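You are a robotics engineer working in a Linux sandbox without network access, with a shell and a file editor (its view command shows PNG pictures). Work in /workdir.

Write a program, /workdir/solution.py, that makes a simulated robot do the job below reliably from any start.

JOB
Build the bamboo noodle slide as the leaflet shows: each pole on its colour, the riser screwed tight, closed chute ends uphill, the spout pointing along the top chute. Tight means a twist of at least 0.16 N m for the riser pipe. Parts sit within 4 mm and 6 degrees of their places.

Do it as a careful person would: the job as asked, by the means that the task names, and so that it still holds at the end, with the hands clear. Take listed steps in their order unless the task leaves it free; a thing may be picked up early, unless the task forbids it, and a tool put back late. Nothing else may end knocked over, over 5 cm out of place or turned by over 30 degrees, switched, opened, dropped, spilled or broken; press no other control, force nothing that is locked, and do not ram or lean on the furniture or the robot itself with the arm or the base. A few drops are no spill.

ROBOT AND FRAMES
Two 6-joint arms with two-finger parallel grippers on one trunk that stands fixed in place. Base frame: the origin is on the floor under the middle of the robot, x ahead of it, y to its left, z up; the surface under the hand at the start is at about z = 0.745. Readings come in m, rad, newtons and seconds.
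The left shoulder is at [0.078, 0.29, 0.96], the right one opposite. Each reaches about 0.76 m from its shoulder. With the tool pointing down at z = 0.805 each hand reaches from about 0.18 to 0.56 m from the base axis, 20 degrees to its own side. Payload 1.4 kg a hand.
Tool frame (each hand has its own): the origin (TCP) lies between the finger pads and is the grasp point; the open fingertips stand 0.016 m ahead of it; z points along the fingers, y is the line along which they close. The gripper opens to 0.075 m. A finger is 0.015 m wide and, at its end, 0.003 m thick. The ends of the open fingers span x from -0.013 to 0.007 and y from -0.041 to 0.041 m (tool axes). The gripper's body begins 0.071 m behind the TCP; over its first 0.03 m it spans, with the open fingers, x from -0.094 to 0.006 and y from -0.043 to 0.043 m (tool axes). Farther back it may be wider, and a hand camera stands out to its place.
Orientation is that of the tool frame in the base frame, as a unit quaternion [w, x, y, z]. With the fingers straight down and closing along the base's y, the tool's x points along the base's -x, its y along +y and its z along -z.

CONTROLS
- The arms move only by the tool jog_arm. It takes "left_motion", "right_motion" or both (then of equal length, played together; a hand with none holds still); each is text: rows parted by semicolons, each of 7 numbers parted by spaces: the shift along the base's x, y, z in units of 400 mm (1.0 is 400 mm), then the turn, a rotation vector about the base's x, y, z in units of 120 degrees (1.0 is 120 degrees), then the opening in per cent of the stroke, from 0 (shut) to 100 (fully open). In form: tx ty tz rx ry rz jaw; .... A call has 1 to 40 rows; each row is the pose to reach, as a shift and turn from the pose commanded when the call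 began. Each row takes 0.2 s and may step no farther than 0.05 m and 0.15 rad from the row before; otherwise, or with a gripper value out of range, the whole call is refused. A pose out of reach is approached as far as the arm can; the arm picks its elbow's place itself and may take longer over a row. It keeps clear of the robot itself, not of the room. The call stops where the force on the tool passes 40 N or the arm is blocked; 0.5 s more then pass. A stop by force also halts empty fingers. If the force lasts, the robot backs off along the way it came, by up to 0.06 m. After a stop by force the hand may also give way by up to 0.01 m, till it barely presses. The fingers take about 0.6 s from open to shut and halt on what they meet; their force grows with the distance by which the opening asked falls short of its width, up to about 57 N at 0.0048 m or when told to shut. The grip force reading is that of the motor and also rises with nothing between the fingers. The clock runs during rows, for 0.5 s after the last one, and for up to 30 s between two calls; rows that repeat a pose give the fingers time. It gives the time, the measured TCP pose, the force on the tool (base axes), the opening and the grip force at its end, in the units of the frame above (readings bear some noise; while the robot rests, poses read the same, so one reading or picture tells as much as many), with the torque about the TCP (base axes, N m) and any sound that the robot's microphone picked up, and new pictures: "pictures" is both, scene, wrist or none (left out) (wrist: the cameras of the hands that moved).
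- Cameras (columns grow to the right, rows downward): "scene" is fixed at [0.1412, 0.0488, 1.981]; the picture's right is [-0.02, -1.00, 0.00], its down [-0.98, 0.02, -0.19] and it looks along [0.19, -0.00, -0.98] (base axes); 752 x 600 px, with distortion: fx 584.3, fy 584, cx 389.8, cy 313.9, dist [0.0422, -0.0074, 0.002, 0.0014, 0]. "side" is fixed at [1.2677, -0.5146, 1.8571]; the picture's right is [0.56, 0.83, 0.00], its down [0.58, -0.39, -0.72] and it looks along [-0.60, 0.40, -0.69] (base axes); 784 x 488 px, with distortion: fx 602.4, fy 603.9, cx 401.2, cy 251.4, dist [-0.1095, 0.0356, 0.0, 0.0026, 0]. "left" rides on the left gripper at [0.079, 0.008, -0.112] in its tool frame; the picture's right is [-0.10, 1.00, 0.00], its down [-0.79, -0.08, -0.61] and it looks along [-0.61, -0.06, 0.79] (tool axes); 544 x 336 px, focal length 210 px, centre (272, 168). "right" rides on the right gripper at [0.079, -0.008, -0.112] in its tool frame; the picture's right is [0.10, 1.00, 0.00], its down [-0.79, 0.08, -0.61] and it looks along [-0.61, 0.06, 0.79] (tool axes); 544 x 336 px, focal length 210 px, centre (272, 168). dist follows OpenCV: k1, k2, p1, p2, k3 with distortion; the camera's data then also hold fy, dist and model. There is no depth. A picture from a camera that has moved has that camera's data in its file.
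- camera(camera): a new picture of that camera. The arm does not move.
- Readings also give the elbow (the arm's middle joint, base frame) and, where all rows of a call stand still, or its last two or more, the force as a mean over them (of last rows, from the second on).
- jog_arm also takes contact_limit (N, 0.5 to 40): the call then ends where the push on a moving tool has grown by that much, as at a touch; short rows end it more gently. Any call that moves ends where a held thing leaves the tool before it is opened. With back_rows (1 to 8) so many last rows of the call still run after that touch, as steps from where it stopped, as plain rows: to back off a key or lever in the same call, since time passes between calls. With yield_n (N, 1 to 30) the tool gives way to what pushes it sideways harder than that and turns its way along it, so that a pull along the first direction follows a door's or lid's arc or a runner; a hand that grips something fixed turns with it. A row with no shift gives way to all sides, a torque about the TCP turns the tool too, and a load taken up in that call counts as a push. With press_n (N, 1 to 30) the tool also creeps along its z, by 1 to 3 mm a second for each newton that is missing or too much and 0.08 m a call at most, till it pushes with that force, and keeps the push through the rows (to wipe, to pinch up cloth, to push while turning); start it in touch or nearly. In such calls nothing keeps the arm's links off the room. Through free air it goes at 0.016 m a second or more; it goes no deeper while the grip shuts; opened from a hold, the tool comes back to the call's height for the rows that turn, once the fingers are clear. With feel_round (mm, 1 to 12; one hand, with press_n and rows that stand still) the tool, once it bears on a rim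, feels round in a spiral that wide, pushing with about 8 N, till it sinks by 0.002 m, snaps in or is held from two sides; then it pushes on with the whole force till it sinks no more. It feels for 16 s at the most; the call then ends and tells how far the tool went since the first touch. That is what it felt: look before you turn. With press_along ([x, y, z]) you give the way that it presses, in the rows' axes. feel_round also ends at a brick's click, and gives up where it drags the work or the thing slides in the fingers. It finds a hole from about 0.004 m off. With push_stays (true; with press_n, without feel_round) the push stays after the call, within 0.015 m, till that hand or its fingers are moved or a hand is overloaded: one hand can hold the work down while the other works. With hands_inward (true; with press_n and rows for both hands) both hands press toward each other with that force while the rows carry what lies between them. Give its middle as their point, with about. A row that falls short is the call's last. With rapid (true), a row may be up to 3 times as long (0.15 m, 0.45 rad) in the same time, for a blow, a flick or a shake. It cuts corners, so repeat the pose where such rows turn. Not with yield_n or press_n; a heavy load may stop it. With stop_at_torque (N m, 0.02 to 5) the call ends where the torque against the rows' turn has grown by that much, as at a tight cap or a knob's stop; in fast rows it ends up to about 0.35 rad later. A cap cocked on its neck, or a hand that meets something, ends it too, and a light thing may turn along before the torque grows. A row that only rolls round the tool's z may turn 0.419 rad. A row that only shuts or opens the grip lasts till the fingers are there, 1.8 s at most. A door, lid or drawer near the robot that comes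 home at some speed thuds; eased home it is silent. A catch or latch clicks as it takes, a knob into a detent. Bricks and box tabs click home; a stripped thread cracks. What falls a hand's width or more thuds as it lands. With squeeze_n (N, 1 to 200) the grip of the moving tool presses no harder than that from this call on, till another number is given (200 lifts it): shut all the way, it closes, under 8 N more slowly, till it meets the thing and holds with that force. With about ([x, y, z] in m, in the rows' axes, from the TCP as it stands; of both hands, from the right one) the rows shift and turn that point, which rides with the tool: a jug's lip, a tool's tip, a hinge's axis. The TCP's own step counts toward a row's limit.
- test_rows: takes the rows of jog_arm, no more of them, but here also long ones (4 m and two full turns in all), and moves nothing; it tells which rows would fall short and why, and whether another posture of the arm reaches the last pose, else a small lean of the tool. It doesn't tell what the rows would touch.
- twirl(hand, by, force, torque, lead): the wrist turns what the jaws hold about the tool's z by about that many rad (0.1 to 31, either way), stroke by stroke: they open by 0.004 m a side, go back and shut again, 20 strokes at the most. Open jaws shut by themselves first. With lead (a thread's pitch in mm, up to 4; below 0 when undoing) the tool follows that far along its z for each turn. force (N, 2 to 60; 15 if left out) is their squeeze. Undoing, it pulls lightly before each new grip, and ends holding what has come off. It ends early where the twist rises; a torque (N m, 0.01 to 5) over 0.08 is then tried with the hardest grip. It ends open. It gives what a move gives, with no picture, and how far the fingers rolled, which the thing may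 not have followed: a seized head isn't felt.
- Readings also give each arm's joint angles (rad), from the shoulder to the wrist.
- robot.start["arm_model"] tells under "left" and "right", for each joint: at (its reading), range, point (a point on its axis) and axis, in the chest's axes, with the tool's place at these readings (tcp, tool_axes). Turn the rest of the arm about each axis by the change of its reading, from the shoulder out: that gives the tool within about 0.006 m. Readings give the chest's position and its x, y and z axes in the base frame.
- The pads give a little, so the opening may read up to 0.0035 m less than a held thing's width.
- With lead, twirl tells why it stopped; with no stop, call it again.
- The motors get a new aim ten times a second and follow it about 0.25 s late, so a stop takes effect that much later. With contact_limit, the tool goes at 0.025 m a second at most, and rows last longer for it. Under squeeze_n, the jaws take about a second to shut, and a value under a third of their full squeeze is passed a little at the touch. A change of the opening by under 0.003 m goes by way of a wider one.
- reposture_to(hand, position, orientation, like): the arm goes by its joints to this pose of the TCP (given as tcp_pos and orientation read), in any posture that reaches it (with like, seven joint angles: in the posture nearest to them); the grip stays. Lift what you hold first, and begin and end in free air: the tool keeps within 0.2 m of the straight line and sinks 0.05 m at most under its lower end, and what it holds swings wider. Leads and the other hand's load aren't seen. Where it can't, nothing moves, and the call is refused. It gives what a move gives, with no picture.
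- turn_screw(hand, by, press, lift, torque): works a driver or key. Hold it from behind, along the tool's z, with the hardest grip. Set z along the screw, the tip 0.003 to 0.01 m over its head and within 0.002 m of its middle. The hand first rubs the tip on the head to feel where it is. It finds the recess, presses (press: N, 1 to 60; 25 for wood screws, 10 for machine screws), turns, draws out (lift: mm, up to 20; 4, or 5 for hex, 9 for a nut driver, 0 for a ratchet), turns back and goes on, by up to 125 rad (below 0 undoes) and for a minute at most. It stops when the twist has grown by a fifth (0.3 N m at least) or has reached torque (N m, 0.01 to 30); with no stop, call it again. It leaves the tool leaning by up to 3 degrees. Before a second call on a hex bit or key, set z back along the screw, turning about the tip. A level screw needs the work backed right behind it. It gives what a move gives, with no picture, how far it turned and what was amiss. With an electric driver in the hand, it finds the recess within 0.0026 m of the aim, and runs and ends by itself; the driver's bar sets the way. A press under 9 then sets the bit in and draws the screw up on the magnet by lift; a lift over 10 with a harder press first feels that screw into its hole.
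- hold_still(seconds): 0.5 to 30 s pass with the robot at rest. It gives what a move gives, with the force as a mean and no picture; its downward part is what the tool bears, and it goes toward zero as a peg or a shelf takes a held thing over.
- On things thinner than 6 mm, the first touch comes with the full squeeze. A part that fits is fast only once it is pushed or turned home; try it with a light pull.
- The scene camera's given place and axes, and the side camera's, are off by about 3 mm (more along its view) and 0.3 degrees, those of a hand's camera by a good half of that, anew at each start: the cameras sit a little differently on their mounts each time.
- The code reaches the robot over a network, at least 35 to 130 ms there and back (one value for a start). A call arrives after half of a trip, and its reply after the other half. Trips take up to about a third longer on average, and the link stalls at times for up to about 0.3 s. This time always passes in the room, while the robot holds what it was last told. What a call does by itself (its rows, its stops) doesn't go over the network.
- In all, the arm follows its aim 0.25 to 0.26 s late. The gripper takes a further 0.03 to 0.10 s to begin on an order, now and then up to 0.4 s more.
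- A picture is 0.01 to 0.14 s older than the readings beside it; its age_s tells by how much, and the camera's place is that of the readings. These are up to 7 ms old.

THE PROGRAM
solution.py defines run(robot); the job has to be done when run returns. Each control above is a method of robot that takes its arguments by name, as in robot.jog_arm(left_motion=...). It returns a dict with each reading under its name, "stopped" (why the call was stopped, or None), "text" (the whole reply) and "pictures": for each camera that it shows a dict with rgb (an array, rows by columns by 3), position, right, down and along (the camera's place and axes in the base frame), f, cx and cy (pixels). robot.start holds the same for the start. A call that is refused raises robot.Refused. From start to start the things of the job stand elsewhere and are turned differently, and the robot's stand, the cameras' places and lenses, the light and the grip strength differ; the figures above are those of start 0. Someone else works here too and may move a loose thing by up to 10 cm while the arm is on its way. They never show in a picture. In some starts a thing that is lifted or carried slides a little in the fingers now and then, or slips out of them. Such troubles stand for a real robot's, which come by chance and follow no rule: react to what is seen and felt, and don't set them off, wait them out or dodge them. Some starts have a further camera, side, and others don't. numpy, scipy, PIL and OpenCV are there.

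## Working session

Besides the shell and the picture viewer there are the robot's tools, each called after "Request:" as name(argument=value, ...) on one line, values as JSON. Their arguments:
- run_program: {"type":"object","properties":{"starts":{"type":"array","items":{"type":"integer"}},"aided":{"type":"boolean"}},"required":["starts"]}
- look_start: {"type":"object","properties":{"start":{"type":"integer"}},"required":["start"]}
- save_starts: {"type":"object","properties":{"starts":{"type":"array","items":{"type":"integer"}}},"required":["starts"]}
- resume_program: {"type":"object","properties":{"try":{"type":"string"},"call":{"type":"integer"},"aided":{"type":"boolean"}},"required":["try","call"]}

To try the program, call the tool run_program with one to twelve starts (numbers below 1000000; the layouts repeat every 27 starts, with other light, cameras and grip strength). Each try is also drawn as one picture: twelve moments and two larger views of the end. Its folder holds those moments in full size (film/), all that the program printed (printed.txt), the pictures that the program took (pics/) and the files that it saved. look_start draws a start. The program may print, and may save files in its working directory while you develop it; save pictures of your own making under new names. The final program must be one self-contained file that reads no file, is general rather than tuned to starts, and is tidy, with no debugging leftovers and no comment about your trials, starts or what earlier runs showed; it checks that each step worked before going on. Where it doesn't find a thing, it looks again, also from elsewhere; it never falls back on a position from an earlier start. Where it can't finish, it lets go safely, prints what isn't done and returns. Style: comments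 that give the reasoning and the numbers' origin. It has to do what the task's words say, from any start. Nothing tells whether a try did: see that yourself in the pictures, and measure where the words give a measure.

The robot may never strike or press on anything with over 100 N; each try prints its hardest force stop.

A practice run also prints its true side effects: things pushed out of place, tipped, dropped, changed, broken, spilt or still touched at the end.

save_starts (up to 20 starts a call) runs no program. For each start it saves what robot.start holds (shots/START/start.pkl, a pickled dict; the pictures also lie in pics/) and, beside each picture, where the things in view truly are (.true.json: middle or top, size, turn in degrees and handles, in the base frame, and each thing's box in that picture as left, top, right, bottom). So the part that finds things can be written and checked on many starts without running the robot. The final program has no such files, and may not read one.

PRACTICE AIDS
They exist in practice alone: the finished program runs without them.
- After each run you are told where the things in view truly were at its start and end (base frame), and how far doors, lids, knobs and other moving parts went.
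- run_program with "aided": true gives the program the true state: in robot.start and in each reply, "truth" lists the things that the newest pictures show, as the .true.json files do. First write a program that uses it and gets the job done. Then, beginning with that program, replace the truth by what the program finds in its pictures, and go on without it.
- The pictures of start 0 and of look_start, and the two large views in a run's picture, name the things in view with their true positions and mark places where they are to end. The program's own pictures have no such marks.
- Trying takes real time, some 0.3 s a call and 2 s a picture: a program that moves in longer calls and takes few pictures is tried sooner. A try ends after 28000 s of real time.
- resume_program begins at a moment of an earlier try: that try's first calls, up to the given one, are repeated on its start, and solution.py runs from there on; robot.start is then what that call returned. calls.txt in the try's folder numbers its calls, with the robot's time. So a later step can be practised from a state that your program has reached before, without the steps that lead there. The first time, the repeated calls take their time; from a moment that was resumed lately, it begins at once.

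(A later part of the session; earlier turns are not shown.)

```bash
cd /workdir && cat m/10_geometry.py m/20_shapes.py
```

```text
"""Builds the bamboo noodle slide with two soft arms.

The arms truly lie some millimetres and degrees from where they are read, so nothing is done by
dead reckoning. One Kalman filter holds the arms' errors, the cameras' mounts and the pose of every
part; each picture corrects it by matching the outlines of the parts' models to the picture's edges.
A planner picks hand, grip and way for each part, and every step is checked by sight or by feel.

Lengths are in metres and angles in radians. A pose is a 4 x 4 matrix; most functions also take
stacks of them.
"""
import copy
import math
from collections import namedtuple
from contextlib import contextmanager
from itertools import islice

import cv2
import numpy as np
from scipy.ndimage import minimum_filter1d
from scipy.spatial.transform import Rotation

PI = math.pi
DEG = PI / 180
UP = np.array([0.0, 0.0, 1.0])
TABLE_Z = 0.745
STROKE = 0.075


# ---------------------------------------------------------------------------------------- geometry

def norm(v):
    return np.linalg.norm(v, axis=-1)


def unit(v):
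    return v / np.maximum(norm(v)[..., None], 1e-12)


def turn(axis, angle):
    """Pose that turns about the x (0), y (1) or z (2) axis."""
    angle = np.asarray(angle, float)
    T = np.zeros(angle.shape + (4, 4))
    i, j = (axis + 1) % 3, (axis + 2) % 3
    T[..., axis, axis] = T[..., 3, 3] = 1
    T[..., i, i] = T[..., j, j] = np.cos(angle)
    T[..., j, i] = np.sin(angle)
    T[..., i, j] = -T[..., j, i]
    return T


def shift(x=0.0, y=0.0, z=0.0):
    p = np.stack(np.broadcast_arrays(x, y, z), -1)
    T = np.tile(np.eye(4), p.shape[:-1] + (1, 1))
    T[..., :3, 3] = p
    return T


def pose(R, p):
    T = np.eye(4)
    T[:3, :3], T[:3, 3] = R, p
    return T


def inv(T):
    out = np.array(T)
    out[..., :3, :3] = np.swapaxes(T[..., :3, :3], -1, -2)
    out[..., :3, 3:] = -out[..., :3, :3] @ T[..., :3, 3:]
    return out


def apply(T, points):
    points = np.asarray(points, float)
    if points.ndim == 1:
        return T[..., :3, :3] @ points + T[..., :3, 3]
    return points @ np.swapaxes(T[..., :3, :3], -1, -2) + T[..., None, :3, 3]


def rotvec(T):
    return Rotation.from_matrix(T[..., :3, :3]).as_rotvec()


def twist(x):
    """Pose reached by a screw motion: a shift and a rotation vector, to second order in the shift."""
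    v, w = x[..., :3], x[..., 3:]
    T = shift(*np.moveaxis(v + np.cross(w, v) / 2, -1, 0))
    T[..., :3, :3] = Rotation.from_rotvec(w).as_matrix()
    return T


def untwist(T):
    return np.r_[T[:3, 3], rotvec(T)]


def adjoint(T):
    """Carries a small twist from the frame T into the frame that T is given in."""
    A = np.zeros((6, 6))
    A[:3, :3] = A[3:, 3:] = T[:3, :3]
    A[:3, 3:] = np.cross(T[:3, 3], T[:3, :3].T).T
    return A


def between(A, B, share):
    """The pose that lies this share of the straight way from A to B."""
    w = rotvec(B @ inv(A))
    R = Rotation.from_rotvec(w * share).as_matrix() @ A[:3, :3]
    return pose(R, A[:3, 3] + share * (B[:3, 3] - A[:3, 3]))


def angle_between(a, b):
    return np.arccos(np.clip((unit(a) * unit(b)).sum(-1), -1, 1))


def wrap(angle, period=2 * PI):
    return (angle + period / 2) % period - period / 2


def heading(T):
    return np.arctan2(T[..., 1, 0], T[..., 0, 0])


def stand_up(T, axis=UP, about=(0, 0, 0)):
    """T, tipped about one of its points by the least angle that lays its z along the axis."""
    w = unit(np.cross(T[:3, 2], axis)) * angle_between(T[:3, 2], axis)
    at = shift(*apply(T, about))
    return at @ twist(np.r_[0, 0, 0, w]) @ inv(at) @ T


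def along(a, b):
    """A frame in the middle between a and b, with its z toward b."""
    a, b = np.asarray(a, float), np.asarray(b, float)
    z = unit(b - a)
    x = unit(np.cross(z, np.eye(3)[np.abs(z).argmin()]))
    return pose(np.c_[x, np.cross(z, x), z], (a + b) / 2)


def grid(*ranges):
    """All combinations of the values, as one flat array for each range."""
    return [g.ravel() for g in np.meshgrid(*ranges, indexing="ij")]


def spread(*sigmas):
    return np.diag(np.square(np.hstack(sigmas)))


def aim(yaw, tilt, roll=0.0):
    """Tool that points down, then is tilted by this much toward the heading yaw."""
    return turn(2, yaw) @ turn(1, PI - np.asarray(tilt)) @ turn(2, roll)


# ------------------------------------------------------------------------------------------ models

# Colour of each material relative to the grey bench top, which cancels a camera's colour cast:
# log(red / green), log(green / blue), their tolerances, and the range of log(green) from shade to
# full light. None stands for a surface of unknown colour.
COLOURS = {
    "any": None,
    "robot": None,
    "bench": (0.01, 0.01, 0.05, 0.06, -0.80, 0.30),
    "board": (0.335, 0.355, 0.07, 0.09, -0.65, 0.25),
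    "wood": (0.11, 0.25, 0.05, 0.08, -0.55, 0.70),
    "red": (1.05, 0.09, 0.25, 0.18, -1.45, -0.50),
    "white": (-0.03, -0.03, 0.06, 0.08, 0.05, 0.90),
    "blue": (-0.45, -0.61, 0.18, 0.18, -0.95, -0.10),
    "black": (-0.01, 0.00, 0.09, 0.12, -1.65, -0.50),
    "yellow": (0.13, 1.08, 0.08, 0.30, -0.20, 0.70),
    "brass": (0.21, 0.60, 0.10, 0.22, -0.85, 0.55),
    "green": (-0.17, 0.57, 0.07, 0.16, -1.00, 0.40),
    "cane": (0.03, 0.27, 0.04, 0.08, -0.25, 0.75),
    "pith": (0.02, 0.23, 0.04, 0.08, 0.10, 0.85),
    "rack": (0.15, 0.30, 0.05, 0.08, -0.70, 0.25),
    "hoop": (0.50, 0.50, 0.25, 0.25, -1.30, 0.00),
    "wicker": (0.15, 0.42, 0.05, 0.10, -0.75, 0.50),
    "paper": (0.00, 0.01, 0.04, 0.06, 0.00, 1.00),
}
MATERIAL = {name: i for i, name in enumerate(COLOURS)}
ANY, ROBOT, BENCH = MATERIAL["any"], MATERIAL["robot"], MATERIAL["bench"]


def loft(rings, paints, ends, cap=None):
    """Closed mesh through rings of equally many points: (points, triangles, materials).

    A paint is the material of one band, or a list with one for each of its panels."""
    rings = np.asarray(rings, float)
    k, n = rings.shape[:2]
    faces, names = [], []
    for i in range(k - 1):
        for j in range(n):
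            a, b = i * n + j, i * n + (j + 1) % n
            faces += [(a, b, b + n), (a, b + n, a + n)]
            names += [paints[i] if isinstance(paints[i], str) else paints[i][j]] * 2
    for t in cap or [(0, j, j + 1) for j in range(1, n - 1)]:
        faces += [t[::-1], tuple((k - 1) * n + v for v in t)]
        names += ends
    return rings.reshape(-1, 3), np.array(faces), np.array([MATERIAL[m] for m in names])


def lathe(profile, paints, ends, n=20):
    a = np.arange(n) * 2 * PI / n
    return loft([np.c_[r * np.cos(a), r * np.sin(a), np.full(n, z)] for r, z in profile], paints, ends)


def rod(r, z0, z1, paint, n=16):
    return lathe([(r, z0), (r, z1)], [paint], [paint] * 2, n)


def dowel(r, z0, z1, chamfer, paint):
    return lathe([(r, z0), (r, z1 - chamfer), (r - chamfer, z1)], [paint] * 2, [paint] * 2, 16)


def box(lo, hi, paint):
    ring = [(lo[0], lo[1]), (hi[0], lo[1]), (hi[0], hi[1]), (lo[0], hi[1])]
    return loft([[(x, y, z) for x, y in ring] for z in (lo[2], hi[2])], [paint], [paint] * 2)


def trough(under, over, x0, x1, outside, inside, rim):
    """Prism along x between a lower and an upper line of (y, z) points."""
    n = len(under)
    ring = list(under) + list(over)[::-1]
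    cap = [t for j in range(n - 1) for t in ((j, j + 1, 2 * n - 2 - j), (j, 2 * n - 2 - j, 2 * n - 1 - j))]
    panels = [outside] * (n - 1) + [rim] + [inside] * (n - 1) + [rim]
    return loft([[(x, y, z) for y, z in ring] for x in (x0, x1)], [panels], [rim] * 2, cap)


def moved(T, piece):
    return (apply(T, piece[0]),) + piece[1:]


class Shape:
    """A mesh with its edges, for predicting how a thing looks."""

    def __init__(self, *pieces):
        first = np.cumsum([0] + [len(p[0]) for p in pieces])
        self.points = np.vstack([p[0] for p in pieces])
        self.faces = np.vstack([p[1] + k for p, k in zip(pieces, first)])
        self.paint = np.concatenate([p[2] for p in pieces])
        t = self.points[self.faces]
        doubled = np.cross(t[:, 1] - t[:, 0], t[:, 2] - t[:, 0])
        self.normals, self.areas = unit(doubled), norm(doubled) / 2
        self.levels = (self.normals * t[:, 0]).sum(1)
        edges = np.sort(np.vstack([self.faces[:, k] for k in ([0, 1], [1, 2], [2, 0])]), 1)
        order = np.lexsort(edges.T)
        edges, sides = edges[order][::2], np.tile(np.arange(len(t)), 3)[order].reshape(-1, 2)
        flat = (self.normals[sides[:, 0]] * self.normals[sides[:, 1]]).sum(1)
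        repainted = self.paint[sides[:, 0]] != self.paint[sides[:, 1]]
        keep = (flat < 0.9999) | repainted
        self.edges, self.sides, self.sharp = edges[keep], sides[keep], ((flat < 0.8) | repainted)[keep]
        self.middle = (self.points.min(0) + self.points.max(0)) / 2
        self.radius = norm(self.points - self.middle).max()

    def scatter(self, n):
        """Evenly strewn surface points with their normals and materials, and the area of each."""
        total = np.cumsum(self.areas)
        k = np.searchsorted(total, (np.arange(n) + 0.5) / n * total[-1])
        weights = np.random.default_rng(0).dirichlet(np.ones(3), n)
        points = np.einsum("nk,nkc->nc", weights, self.points[self.faces[k]])
        return points, self.normals[k], self.paint[k], total[-1] / n


# What must not be hit is described more coarsely: a solid is a box around the frame T, with its
# upright edges rounded by "corner" and all of it padded. What moves is a set of balls (x, y, z, r).
Solid = namedtuple("Solid", "T half corner pad")


def block(lo, hi, T=np.eye(4)):
    lo, hi = np.array(lo, float), np.array(hi, float)
    return Solid(T @ shift(*(lo + hi) / 2), (hi - lo) / 2, 0.0, 0.0)


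def drum(r, z0, z1, x=0.0, y=0.0):
    return Solid(shift(x, y, (z0 + z1) / 2), np.array([r, r, (z1 - z0) / 2]), r, 0.0)


def beads(a, b, r):
    n = int(math.dist(a, b) / r) + 2
    return np.c_[np.linspace(a, b, n), np.full(n, r)]


def wreath(radius, z, r, n=16):
    a = np.arange(n) * 2 * PI / n
    return np.c_[radius * np.cos(a), radius * np.sin(a), np.full(n, z), np.full(n, r)]


# Places on the board, from the middle of its top, with x away from the robot and y to the left.
# These and the parts' sizes below are the kit's own dimensions.
PEGS = {"red": (-0.078, -0.1385), "white": (-0.0054, -0.155), "blue": (0.0842, -0.155),
        "black": (0.088, -0.0706), "yellow": (0.088, 0.0983)}
STUD, TUB_SEAT, POST = (0.088, 0.1842), (-0.052, 0.108), (-0.078, 0.0007)
BOARD_THICK, PEG_HIGH, FLANGE_HIGH, STUD_HIGH, POST_HIGH = 0.017, 0.026, 0.004, 0.016, 0.057
POLE_LONG = {"red": 0.073, "white": 0.119, "blue": 0.13, "black": 0.1757, "yellow": 0.196}
PIN_HIGH, RISER_LONG, NIPPLE_HIGH = 0.013, 0.261, 0.014
CHUTE_LONG = {"short": 0.19, "medium": 0.27, "long": 0.30}
CHUTE_DEEP, SADDLE_HIGH, TUB_HIGH, STRAINER_HIGH, RIM_THICK = 0.024, 0.0178, 0.048, 0.025, 0.008
RACK_THICK, FEET = 0.0195, 0.002
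RACK_SLOTS = {"blue": (-0.03, 0.06), "red": (-0.03, 0.0), "white": (-0.03, -0.06),
              "yellow": (0.03, 0.06), "riser": (0.03, 0.0), "black": (0.03, -0.06)}


class Kind:
    """All that is known of a sort of thing before it is seen. Its frame is at its foot, z up."""

    def __init__(self, pieces, solids, balls=None, period=2 * PI, grips=(), falls=(), upright=np.eye(4), skews=(0,)):
        self.pieces, self.shape, self.solids, self.balls = pieces, Shape(*pieces), solids, balls
        self.period = period          # it looks the same after this turn about z; 0 if it is round
        self.copies = turn(2, np.arange(0, 2 * PI - 0.01, period or 15 * DEG))
        self.grips = list(grips)
        self.skews = np.array(skews)  # turns about z that the closing jaws take out of it
        self.rests = [upright] + [shift(z=-apply(T, self.shape.points)[:, 2].min()) @ T for T in falls]

    def like(self, T, other):
        """The pose T; that of a round thing is turned about its axis to match the other pose."""
        return T if self.period else T @ turn(2, -heading(inv(other) @ T))


# A way to hold a thing: the tool's pose in the thing's frame, the width between the pads, the
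# opening to come in with, and how much worse it is than the best way.
Grip = namedtuple("Grip", "T width opening cost")


def degrees(first, last, step=15):
    return np.arange(first, last + 1, step) * DEG


def pinch(point, yaw, tilt, beyond, width, opening, cost):
    """The grip whose fingertips, 16 mm ahead of the TCP, reach this far beyond the point."""
    return Grip(shift(*point) @ aim(yaw, tilt) @ shift(0.002, 0, beyond - 0.016), width, opening, cost)


def pipe_grips(top, width):
    """Across the pipe, at some depth under its top; the hand can only come from above near the top."""
    depths = np.arange(0.012, top - 0.035, 0.025)
    return [pinch((0, 0, top - d), 0, t, 0.013, width, 0.05, abs(t - 0.7) * 0.3 + 2 * d)
            for d in depths for t in degrees(-15, 135) if d < 0.02 or t > 0.7]


def fork_piece():
    half = [(0.0115, SADDLE_HIGH), (0.0232, 0.0274), (0.0289, 0.04), (0.034, 0.04)]
    over = [(-y, z) for y, z in half[::-1]] + half
    return trough([(y, 0) for y, _ in over], over, -0.011, 0.011, "wood", "wood", "wood")


def fork_kind():
    balls = np.vstack([beads((0, -0.024, 0.01), (0, 0.024, 0.01), 0.013),
                       [(0, 0.027, 0.03, 0.013), (0, -0.027, 0.03, 0.013)]])
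    # Best are the flat faces under the saddle. A fork that is hard to reach is pinched by its near
    # horn, or across its ends, which fit the jaws with only 3.5 mm to spare on each side.
    tilts = sorted({*degrees(-165, 180), *degrees(-52.5, 52.5)})
    grips = [pinch((0, 0, 0.0095 + 0.007 * abs(math.sin(t))), PI / 2, t, 0.006, 0.022, 0.04, 0.3 * abs(t)) for t in tilts]
    grips += [pinch((0, -0.026 * np.sign(t), 0.024), PI / 2, t, 0.005, 0.022, 0.04, 1 + 0.3 * abs(t)) for t in tilts if t]
    grips += [pinch((0, 0, z), 0, t, 0.005, 0.068, STROKE, 1 + 30 * z + 0.3 * abs(t)) for t in tilts for z in (0.018, 0.031)]
    return Kind([fork_piece()], [block((-0.011, -0.034, 0), (0.011, 0.034, 0.04))], balls, PI, grips,
                [turn(1, PI / 2), turn(0, PI), turn(0, PI / 2)], skews=degrees(-30, 30))


def board_kind():
    plate = (-0.125, -0.21, -BOARD_THICK), (0.125, 0.21, 0)
    post = (-0.02, -0.011, 0), (0.02, 0.011, POST_HIGH)
    pieces = [box(*plate, "board"), moved(shift(*POST), box(*post, "wood")),
              moved(shift(*POST, POST_HIGH) @ turn(2, PI / 2), fork_piece()),
              moved(shift(*STUD), rod(0.018, 0, FLANGE_HIGH, "brass", 20)),
              moved(shift(*STUD), dowel(0.0075, FLANGE_HIGH, STUD_HIGH, 0.0006, "brass"))]
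    solids = [block(*plate), drum(0.009, 0, STUD_HIGH, *STUD),
              block((-0.034, -0.011, 0), (0.034, 0.011, POST_HIGH + 0.04), shift(*POST))]
    for colour, at in PEGS.items():
        pieces += [moved(shift(*at), rod(0.021, 0, 0.0003, colour, 24)),
                   moved(shift(*at), dowel(0.0085, 0.0003, PEG_HIGH, 0.0014, "wood"))]
        solids.append(drum(0.009, 0, PEG_HIGH, *at))
    solids.append(block((0.125, 0.176, -0.017), (0.141, 0.192, 0)))      # the hose fitting
    for k in range(4):
        cleat, T = ((0.0685, -0.01, 0), (0.0739, 0.01, 0.0082)), shift(*TUB_SEAT) @ turn(2, (k + 0.5) * PI / 2)
        pieces.append(moved(T, box(*cleat, "wood")))
        solids.append(block(*cleat, T))
    # It is slid by its post. A hand that points along the push bends least.
    grips = [pinch((*POST, z), 0, t, 0.01, 0.022, 0.045, 10 * z - 0.5 * t) for z in (0.035, 0.05, 0.065) for t in degrees(-15, 45)]
    return Kind(pieces, solids, grips=grips, upright=shift(z=BOARD_THICK + FEET))


def pole_kind(colour):
    top, r, band = POLE_LONG[colour], 0.0146, 0.0153
    low, high = top - 0.024, top - 0.007
    profile = [(r, 0), (r, low), (band, low + 0.0001), (band, high - 0.0001), (r, high), (r, top)]
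    pieces = [lathe(profile, ["green", colour, colour, colour, "green"], ["green", "pith"]),
              dowel(0.005, top, top + PIN_HIGH, 0.001, "wood")]
    solids = [drum(0.015, 0, top), drum(0.005, top, top + PIN_HIGH)]
    return Kind(pieces, solids, beads((0, 0, 0.012), (0, 0, top), 0.016), 0, pipe_grips(top, 0.03),
                [turn(1, PI / 2)])


def riser_kind():
    r, top = 0.0155, RISER_LONG
    pieces = [lathe([(0.0162, 0), (0.0162, 0.0237), (r, 0.024), (r, top)], ["brass", "brass", "green"], ["brass", "green"]),
              dowel(0.007, top, top + NIPPLE_HIGH, 0.001, "brass")]
    solids = [drum(r, 0, top), drum(0.008, top, top + NIPPLE_HIGH)]
    return Kind(pieces, solids, beads((0, 0, 0.012), (0, 0, top), 0.017), 0, pipe_grips(top, 0.031),
                [turn(1, PI / 2)])


def wall_grips(radius, z, width, slope):
    """One finger inside the wall and one outside, along its slope; its curve makes a tilt costly."""
    grips = [(side, pinch((0, 0, 0), 0, t, 0.008, width, width + 0.024, t * t)) for side in (1, -1) for t in degrees(-30, 45)]
    return [grip._replace(T=shift(0, side * radius, z) @ turn(0, -side * slope) @ grip.T) for side, grip in grips]


def tub_kind():
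    heights = [0, 0.011, 0.015, 0.0335, 0.0375, TUB_HIGH]
    profile = [(0.0646 + 0.035 * z, z) for z in heights] + [(0.0608, TUB_HIGH), (0.0608, 0.006)]
    paints = ["wood", "hoop", "wood", "hoop", "wood", "wood", "wood"]
    return Kind([lathe(profile, paints, ["wood", "wood"], 32)], [drum(0.066, 0, TUB_HIGH)],
                np.vstack([wreath(0.05, 0.014, 0.018), wreath(0.05, 0.034, 0.018)]), 0,
                wall_grips(0.063, TUB_HIGH - 0.012, 0.006, 0), [turn(0, PI)])


def strainer_kind():
    top, under = STRAINER_HIGH, STRAINER_HIGH - RIM_THICK
    profile = [(0.049, 0), (0.0568, under), (0.0674, under), (0.0674, top), (0.056, top), (0.0475, 0.0045)]
    return Kind([lathe(profile, ["wicker"] * 5, ["wicker"] * 2, 32)], [drum(0.068, 0, top)],
                wreath(0.055, 0.012, 0.014, 20), 0, wall_grips(0.0617, top, 0.0114, 12 * DEG), [turn(0, PI)])


def spout_kind():
    root, tip = (0.012, 0, 0.0233), (0.068, 0, 0.0164)
    half = math.dist(root, tip) / 2
    pieces = [lathe([(0.016, 0), (0.016, 0.034), (0.0148, 0.034)], ["green"] * 2, ["green", "pith"]),
              moved(along(root, tip), rod(0.006, -half, half, "green", 12))]
    solids = [drum(0.016, 0, 0.034), block((0, -0.006, 0.014), (0.069, 0.006, 0.028))]
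    balls = np.vstack([(0, 0, 0.017, 0.021), beads((0.02, 0, 0.021), (0.064, 0, 0.021), 0.008)])
    grips = [pinch((0, 0, 0.019), a + b, t, 0.011, 0.032, 0.05, 0.5 * abs(a) + 0.2 * abs(t))
             for a in degrees(-30, 30) for b in (0, PI) for t in degrees(-165, 180)]
    return Kind(pieces, solids, balls, grips=grips, falls=[turn(0, PI / 2), turn(0, -PI / 2), turn(0, PI)])


def chute_kind(size):
    """Half a cane along x, closed at its end toward -x."""
    end, a = CHUTE_LONG[size] / 2, np.linspace(-PI / 2, PI / 2, 9)
    under = list(zip(0.0262 * np.sin(a), CHUTE_DEEP - 0.026 * np.cos(a)))
    over = list(zip(0.0208 * np.sin(a), CHUTE_DEEP - 0.0208 * np.cos(a)))
    wall = [(y, min(z, 0.0229)) for y, z in over]
    pieces = [trough(under, over, -end, end, "green", "cane", "cane"),
              trough(wall, [(y, 0.023) for y, _ in over], -end + 0.0001, -end + 0.007, "wicker", "wicker", "wicker")]
    balls = np.vstack([beads((0.01 - end, y, 0.013), (end - 0.01, y, 0.013), 0.015) for y in (-0.012, 0.012)])
    # Across the rims, where it is widest; away from the middle its weight twists it in the fingers.
    grips = [pinch((x, 0, 0.019), a, t, 0.011, 0.052, 0.068, 0.2 * abs(t) + 300 * x * x)
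             for x in np.arange(-0.075, 0.076, 0.015) for a in (0, PI) for t in degrees(-165, 180)]
    # High up and far out the hand has to lean across it. It then pinches the near wall, where that
    # slopes by 20 degrees.
    for side in (1, -1):
        wall_frame = shift(z=CHUTE_DEEP) @ turn(0, side * 20 * DEG) @ shift(y=-side * 0.023)
        level = [pinch((x, 0, 0), a, t, 0.008, 0.0065, 0.023, 0.6 + 0.3 * abs(t) + 300 * x * x)
                 for x in np.arange(-0.045, 0.046, 0.015) for a in (0, PI) for t in degrees(-45, 45)]
        grips += [grip._replace(T=wall_frame @ grip.T) for grip in level]
    return Kind(pieces, [block((-end, -0.026, 0), (end, 0.026, CHUTE_DEEP))], balls, grips=grips, falls=[turn(0, PI)])


def rack_kind():
    plate = (-0.054, -0.084, FEET), (0.054, 0.084, RACK_THICK)
    pegs = [drum(0.008, 0, RACK_THICK + PEG_HIGH, *at) for at in RACK_SLOTS.values()]
    return Kind([box(*plate, "rack")], [block(*plate)] + pegs)


def leaflet_kind():
    """An A3 sheet that leans back by 30 degrees on a prop."""
    sheet, lean = ((0, -0.21, 0), (0.002, 0.21, 0.297)), turn(1, 30 * DEG)
    return Kind([moved(lean, box(*sheet, "paper"))],
                [block((-0.004, -0.215, 0), (0.1, 0.215, 0.3), lean), block((0, -0.215, 0), (0.2, 0.215, 0.05))])
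```

```bash
cd /workdir && cat m/70_rig.py m/75_hands.py
```

```text
# ------------------------------------------------------------------------------------------ moving

class Trouble(Exception):
    """A step did not go as planned."""


class Dropped(Trouble):
    def __init__(self, part):
        super().__init__("the %s has left the fingers" % part.name)
        self.part = part


def paced(arm, postures, stride):
    """Rows along a fine row of postures. None is longer than its stride or than jog_arm allows."""
    T = arm.as_read(postures)
    rows = np.max([span(postures[:-1], postures[1:]) / stride, norm(np.diff(T[:, :3, 3], axis=0)) / 0.045,
                   norm(rotvec(T[1:] @ inv(T[:-1]))) / 0.13], 0)
    time = np.r_[0, np.cumsum(rows + 1e-9)]
    ticks = np.linspace(0, time[-1], math.ceil(time[-1]) + 1)[1:]
    return np.stack([np.interp(ticks, time, joint) for joint in postures.T], -1)


def viewpoints(world, arm, target, near, far, margin, extra=(), through=(), steep=-0.2, count=2000):
    """Postures in free air from which the hand's camera has the point in clear sight."""
    rng = np.random.default_rng(arm.camera.looks)
    x, y = target[:2] - arm.shoulder[:2, 3]
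    tool = aim(math.atan2(y, x) + rng.uniform(-1.5, 1.5, count), rng.uniform(-0.7, 1.4, count),
               rng.uniform(-1.8, 1.8, count) * rng.uniform(0, 1, count))
    # The fingers fill the lower half of the picture.
    ray = unit(np.c_[rng.uniform(-0.6, 0.6, count), rng.uniform(-0.5, -0.2, count), np.ones(count)])
    ray = (tool @ arm.camera.T)[:, :3, :3] @ ray[..., None] * rng.uniform(near, far, (count, 1, 1))
    eye = target - ray[..., 0]
    tool[:, :3, 3] = eye - tool[:, :3, :3] @ arm.camera.T[:3, 3]
    q, ok = arm.solve(tool, 0.15)
    ok &= unit(ray[..., 0])[:, 2] < -steep
    ok[ok] = Room(world, arm, extra=extra).gap(q[ok], arm.opening, load_balls(arm)) > margin
    line = eye[ok, None] + ray[ok, None, :, 0] * np.linspace(0.05, 0.9, 24)[:, None]
    return q[ok][gaps(Room(world, arm, through).opaque, line, 0.0).min(-1) > 0.002]


class Rig:
    """Moves the robot and takes its pictures, and keeps the world up to date with both."""

    def __init__(self, robot):
        self.robot, self.world = robot, World(robot.start)
        self.fixed = [name for name, camera in self.world.cameras.items() if camera.parent is None]
        self.views = []

    def shoot(self, name):
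        return self.world.view(name, self.robot.camera(camera=name)["pictures"][name])

    def look(self, *names):
        self.views = [self.world.observe(self.shoot(name)) for name in names]
        return self.views

    def jog(self, arm, postures, **options):
        # The last row is repeated so that the arm is at rest when it is read.
        postures = np.vstack([postures, postures[-1:]])
        while len(postures):
            here, poses = arm.as_read(arm.aimed), arm.as_read(postures[:40])
            turns = rotvec(poses @ inv(here))
            n = max(1, np.cumprod(norm(turns) < 2.6).sum())
            rows = np.c_[(poses[:n, :3, 3] - here[:3, 3]) / 0.4, turns[:n] / (120 * DEG),
                         np.full(n, 100 * arm.opening / STROKE)]
            text = ";".join(" ".join("%.6f" % value for value in row) for row in rows)
            reply = self.robot.jog_arm(**{arm.name + "_motion": text}, **options)
            self.world.read(reply)
            arm.aimed, postures = postures[n - 1], postures[n:]
            stop = reply["stopped"]
            if stop:
                arm.aimed = arm.q
            if arm.load and (arm.width < arm.grip.width / 2 - 0.002 or "left the tool" in (stop or "")):
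                part, arm.load = arm.load, None
                part.put(None, part.pose(), np.zeros((6, 6)))
                self.jaws(arm, arm.grip.opening)
                raise Dropped(part)
            if stop:
                raise Trouble("the %s arm was stopped: %s" % (arm.name, stop))

    def jaws(self, arm, opening, **options):
        arm.opening = min(opening, STROKE)
        self.jog(arm, [arm.aimed], **options)

    def ease(self, arm, q):
        self.jog(arm, paced(arm, np.linspace(arm.aimed, q, 9), 0.008))

    def glide(self, arm, T, stride=0.012):
        """Moves the tool along a straight line."""
        start = arm.links(arm.aimed)[6]
        q, ok = arm.solve(np.array([between(start, T, share) for share in np.linspace(0, 1, 17)]), 0.0)
        if not ok[1:].all():
            raise Trouble("a straight move is out of the %s arm's reach" % arm.name)
        self.jog(arm, paced(arm, q, stride))

    def step(self, arm, T):
        """Glides to T and adds to the command what friction has held the arm back by so far."""
        arm.aimed = arm.q
        self.glide(arm, T)

    def settle(self, arm, T, tolerance):
        for _ in range(3):
            if math.dist(arm.pose()[:3, 3], T[:3, 3]) < tolerance and norm(rotvec(T @ inv(arm.pose()))) < 0.025:
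                break
            self.step(arm, T)

    def travel(self, arm, goal, but=()):
        """Moves to a posture by a way that keeps off everything; slowly where it is narrow."""
        room, load = Room(self.world, arm, but), load_balls(arm)
        opening = arm.width if arm.load else arm.opening
        way = route(room, arm.aimed, goal, opening, load)
        if way is None:
            raise Trouble("the %s arm finds no free way" % arm.name)
        rows = []
        for a, b in zip(way, way[1:]):
            fine = np.linspace(a, b, int(span(a, b) / 0.006) + 2)
            gap = minimum_filter1d(room.gap(fine, opening, load), 9)
            rows += list(paced(arm, fine, np.clip(1.2 * gap[1:], 0.012, 0.05))) + [b] * int(gap[-1] < 0.03)
        self.jog(arm, rows)

    def park(self, arm):
        """Folds the arm to its own side, out of the fixed cameras' sight of the bench."""
        rest = np.array([1.3 * arm.side, -0.6, 2.1, 0.9, 0, 0])
        if span(arm.aimed, rest) > 0.02:
            self.travel(arm, rest)

    def travel_to_any(self, arm, postures):
        for q in postures[:4]:
            if route(Room(self.world, arm), arm.aimed, q, arm.opening, load_balls(arm)) is not None:
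                self.travel(arm, q)
                return True
        return False

    def glance(self, arm, target, near=0.2, far=0.33, through=()):
        """Takes the hand's camera to a place near its present one from which it sees the point."""
        q = viewpoints(self.world, arm, np.asarray(target, float), near, far, 0.035, through=through, steep=0.5)
        moved_there = self.travel_to_any(arm, q[np.argsort(span(arm.q, q))[::max(1, len(q) // 12)]][1:])
        return self.look(arm.name) if moved_there else []
# ---------------------------------------------------------------------------------------- handling

def tally(body, views):
    """Edge points of the body that the pictures confirm, and those that they ought to show."""
    return np.sum([view.seen.get(body, (0, 0)) for view in views], 0)


class Hands(Rig):
    """Takes parts and puts them down."""

    def confirm(self, body, views, slack):
        """Whether the pictures show the body where it is believed, or else within the slack of that."""
        hits, count = tally(body, views)
        if hits >= 0.55 * count:
            return True
        found = refit(self.world, body, views, slack)
        say('refit', body.name, hits, count, found[1:], untwist(inv(body.pose()) @ found.T))
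        if found.edges < max(0.55, hits / count + 0.1):
            return hits >= 0.4 * count
        body.put(body.parent, body.kind.like(found.T, body.pose()), slack / 50)
        for view in views:
            self.world.observe(view)
        return True

    def check_load(self, arm, *others):
        """Looks how the part lies in the fingers now; it can slide along the pads at any time."""
        part = arm.load
        slack = part.own(spread(0.009, 0.001, 0.009, 0.06, 0.15, 0.03), arm.pose())
        part.loosen(slack / 64)
        views = self.look(arm.name, *others)
        say('load', part.name, untwist(part.T @ arm.grip.T), tally(part, views), arm.width)
        return tally(part, views)[1] < 60 or self.confirm(part, views, slack)

    def rise(self, arm):
        """Lifts the hand by RISE, and by the centimetre that it sags where it can reach that."""
        extra = 0.012 * arm.solve(shift(z=RISE + 0.012) @ arm.pose(), 0.02)[1]
        self.glide(arm, shift(z=RISE + extra) @ arm.pose())

    def reach_for(self, part, hold):
        """Brings the open fingers round the part. Gives the pose that the tool should have there."""
        arm, grip, planned = hold.arm, hold.grip, part.pose()

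        def tool():
            return part.pose() @ hold.copy @ grip.T

        arm.opening = grip.opening
        self.travel(arm, arm.solve(shift(*hold.way_in) @ tool())[0])
        part.loosen(part.lying(0.0015, 0.015))
        views = self.look(arm.name)
        say('pregrasp', part.name, tally(part, views), untwist(inv(planned) @ part.pose()))
        if not self.confirm(part, views, part.lying(0.012, 0.2)):
            self.relocate(part, views)
            raise Trouble("the %s is not where it was" % part.name)
        if norm(apply(part.pose(), part.kind.shape.points) - apply(planned, part.kind.shape.points)).max() > 0.012:
            raise Trouble("the %s has moved" % part.name)
        # It comes in by stages, each of which makes up for the lag of the one before.
        self.step(arm, shift(*0.55 * hold.way_in) @ tool())
        self.look(arm.name)
        self.step(arm, shift(*0.15 * hold.way_in) @ tool())
        self.settle(arm, tool(), 0.0015)
        say('at', untwist(inv(tool()) @ arm.pose()), arm.force)
        if math.dist(arm.pose()[:3, 3], tool()[:3, 3]) > 0.005:
            self.glide(arm, shift(*hold.way_in) @ arm.pose())
            raise Trouble("the hand does not get to the %s" % part.name)
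        return tool()

    def shove(self, body, hold, way):
        """Slides a thing along the bench and lets go of it there."""
        arm, grip = hold.arm, hold.grip
        self.reach_for(body, hold)
        # The tub has 3 mm of headroom under the shelf. Held fast, it would tilt with the hand and wedge.
        self.jaws(arm, grip.width + 0.005 if body is self.world.tub else 0.0, squeeze_n=200)
        start, push, gone = arm.pose(), 0.0, 0.0
        try:
            # The push grows only as long as the thing does not follow.
            while gone < norm(way) - 0.003 and push < 22:
                q = arm.solve(shift(*unit(way) * min(gone + 0.008, norm(way))) @ start)[0]
                self.ease(arm, q + arm.give(q, push * unit(way)))
                before, gone = gone, (arm.pose() - start)[:3, 3] @ unit(way)
                say(' shove', push, gone, (arm.pose() - start)[:3, 3] * 1e3, rotvec(arm.pose() @ inv(start)) / DEG, arm.force)
                push += 1.5 * (gone < before + 0.002)
        finally:
            self.ease(arm, arm.q)
            self.jaws(arm, grip.opening)
            body.put(None, shift(*(arm.pose() - start)[:2, 3]) @ body.pose(), body.lying(0.003, 0.02))
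            self.glide(arm, shift(*hold.way_in) @ arm.pose())
        views = self.look(arm.name, *self.fixed)
        say('SHOVED', body.name, tally(body, views), body.T[:3, 3], heading(body.T))
        if not self.confirm(body, views, body.lying(0.01, 0.06)):
            self.relocate(body, views)

    def take(self, part, hold):
        arm, grip, lies = hold.arm, hold.grip, self.reach_for(part, hold)
        self.jaws(arm, 0.0, squeeze_n=200)
        say('shut', arm.width, grip.width, arm.force)
        # The pads give by up to 3.5 mm.
        if not -0.005 < arm.width - grip.width < 0.003:
            self.jaws(arm, grip.opening)
            self.glide(arm, shift(*hold.way_in) @ arm.pose())
            part.loosen(part.lying(0.005, 0.1))
            raise Trouble("the %s does not lie well in the fingers" % part.name)
        # Shutting centres the part and squares it to the pads; along the pads it stays as it was.
        off = untwist(inv(arm.pose()) @ lies) * [1, 0, 1, 0, 1, 0]
        part.put(arm, arm.pose() @ twist(off) @ inv(grip.T), np.zeros((6, 6)))
        part.loosen(part.own(spread(0.0012, 0.0004, 0.0012, 0.03, 0.035, 0.04), arm.pose()))
        arm.load, arm.grip, part.site = part, grip, None
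        self.rise(arm)
        self.check_load(arm)

    def watch(self, arm, part, site, extra):
        """Brings this arm's camera to where it best tells how the part stands to its site."""
        world = self.world
        bodies = [part, site.support]
        target = apply(site.pose(), (0, 0, site.depth))
        q = np.vstack([viewpoints(world, arm, target, near, far, 0.03, extra, bodies) for near, far in ((0.13, 0.3), (0.3, 0.5))])[:14]
        A = site.doubt(part) * np.array([1, 1, 0.5, 0.03, 0.03, 0.03 * bool(part.kind.period)])[:, None]
        left = np.array([world.foresee(arm, posture, bodies, A) for posture in q])
        say('watch', len(q), np.sqrt(np.sort(left)[:1]), np.sqrt(np.trace(A @ world.belief.P @ A.T)))
        return self.travel_to_any(arm, q[np.argsort(left)])

    def put(self, part, site, hold):
        world, arm = self.world, hold.arm
        other = world.other(arm)

        def tool(height):
            return shift(z=height) @ site.pose() @ hold.copy @ inv(part.T)

        q, reached = arm.solve(tool(RISE), 0.01)
        if not reached:
            raise Trouble("the %s lies otherwise in the hand than planned" % part.name)
        self.travel(arm, q)
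        eyes = [arm.name]
        if site.support is None:
            self.check_load(arm)
            self.step(arm, tool(0.008))
            self.glide(arm, tool(-0.003), 0.005)
        else:
            site.support.loosen(site.support.wobble())
            self.check_load(arm, *self.fixed)
            if not self.confirm(world.board, self.views, world.board.lying(0.008, 0.03)):
                self.relocate(world.board, self.views)
                raise Trouble("the board has moved")
            self.step(arm, tool(site.depth + 0.013))
            later = [s for T in (tool(0), shift(*hold.way_in) @ tool(0)) for s in arm_solids(arm, arm.solve(T)[0], hold.grip.opening)]
            eyes += [other.name] * self.watch(other, part, site, later)
            self.insert(arm, site, tool, eyes)
        self.release(arm, site, hold.way_in, eyes)

    def insert(self, arm, site, tool, eyes):
        """Lowers the held part into its site. Pegs and pins find their holes from 2 mm off."""
        part = arm.load
        for attempt in range(5):
            if not self.check_load(arm, *eyes[1:]):
                raise Trouble("it cannot be seen how the %s lies in the hand" % part.name)
            self.step(arm, tool(site.depth + 0.008))
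            self.look(*eyes)
            # Steps that all lead down keep each joint on one side of its friction.
            for height in (0.0045, 0.002, 0.002, 0.002):
                self.step(arm, tool(site.depth + height))
                say(' step', site.miss(part)[:3, 3] * 1e3)
                if height < 0.003 and norm(site.miss(part)[:2, 3]) < 0.001:
                    break
            A = site.doubt(part)
            say('hover', site.miss(part)[:2, 2] / DEG, np.sqrt(np.diag(A @ self.world.belief.P @ A.T))[:3] * 1e3)
            self.glide(arm, tool(max(site.depth - 0.011, -0.004)), 0.004)
            say(' first', site.miss(part)[:3, 3] * 1e3, arm.force)
            if site.miss(part)[2, 3] < site.depth - 0.003:
                if site.threaded:
                    return
                self.glide(arm, tool(-0.006), 0.005)
                self.check_load(arm, *eyes[1:])
                say(' down', site.miss(part)[:3, 3] * 1e3, arm.force)
                if site.miss(part)[2, 3] < max(0.003, site.depth / 3):
                    return
            self.glide(arm, tool(site.depth + 0.013))
            site.support.loosen(site.support.wobble())
        raise Trouble("the %s does not go in" % part.name)

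    def release(self, arm, site, way_out, eyes):
        part = arm.load
        # The command goes back to where the hand is, or the hand would jump as it opens.
        self.ease(arm, arm.q)
        at, arm.load = part.kind.like(part.pose(), site.pose()), None
        self.jaws(arm, arm.grip.opening)
        part.put(site.support, at, spread([0.002] * 3, 0.02, 0.02, 0.03))
        part.site = site if site.support else None
        self.glide(arm, shift(*way_out) @ arm.pose())
        views = self.look(*eyes)
        found = self.confirm(part, views, spread([0.006] * 3, 0.06, 0.06, 0.15))
        m = site.miss(part)
        say('RESULT', part.name, 'site' if site.support else 'station', m[:3, 3] * 1e3, rotvec(m) / DEG, tally(part, views), found)
        if not found:
            self.relocate(part, views)
            raise Trouble("the %s did not stay where it was put" % part.name)

    def follow(self, plate, views):
        """Searches for the board or the rack with all that stands on it. Tells whether it has moved."""
        was, plate.T = plate.T, None
        found = search(self.world, plate, views, area=around(was[:3, 3]), yaws=(heading(was) - 0.6, heading(was) + 0.6))
        plate.T = was
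        if not found or math.dist(found.T[:3, 3], was[:3, 3]) < 0.008:
            return False
        say('follow', plate.name, untwist(inv(was) @ found.T), found[1:])
        plate.put(None, found.T, plate.lying(0.005, 0.02))
        self.look(*self.fixed)
        return True

    def relocate(self, body, views):
        """Searches the pictures for a thing that has left its place, first close by."""
        world, plates = self.world, (self.world.board, self.world.rack)
        views = views + self.look(*self.fixed)
        if body.root() in plates and (self.follow(body.root(), views) or body in plates):
            return
        for rider in world.known():
            if rider.parent is body:
                rider.put(None, rider.pose(), rider.lying(0.005, 0.05))
                rider.site = None
        middle = apply(body.pose(), body.kind.shape.middle)
        body.T = body.site = None
        find(world, body, views, rests=body.kind.rests, area=around(middle))
        say('relocate', body.name, middle, body.T is not None and body.pose()[:3, 3])
```

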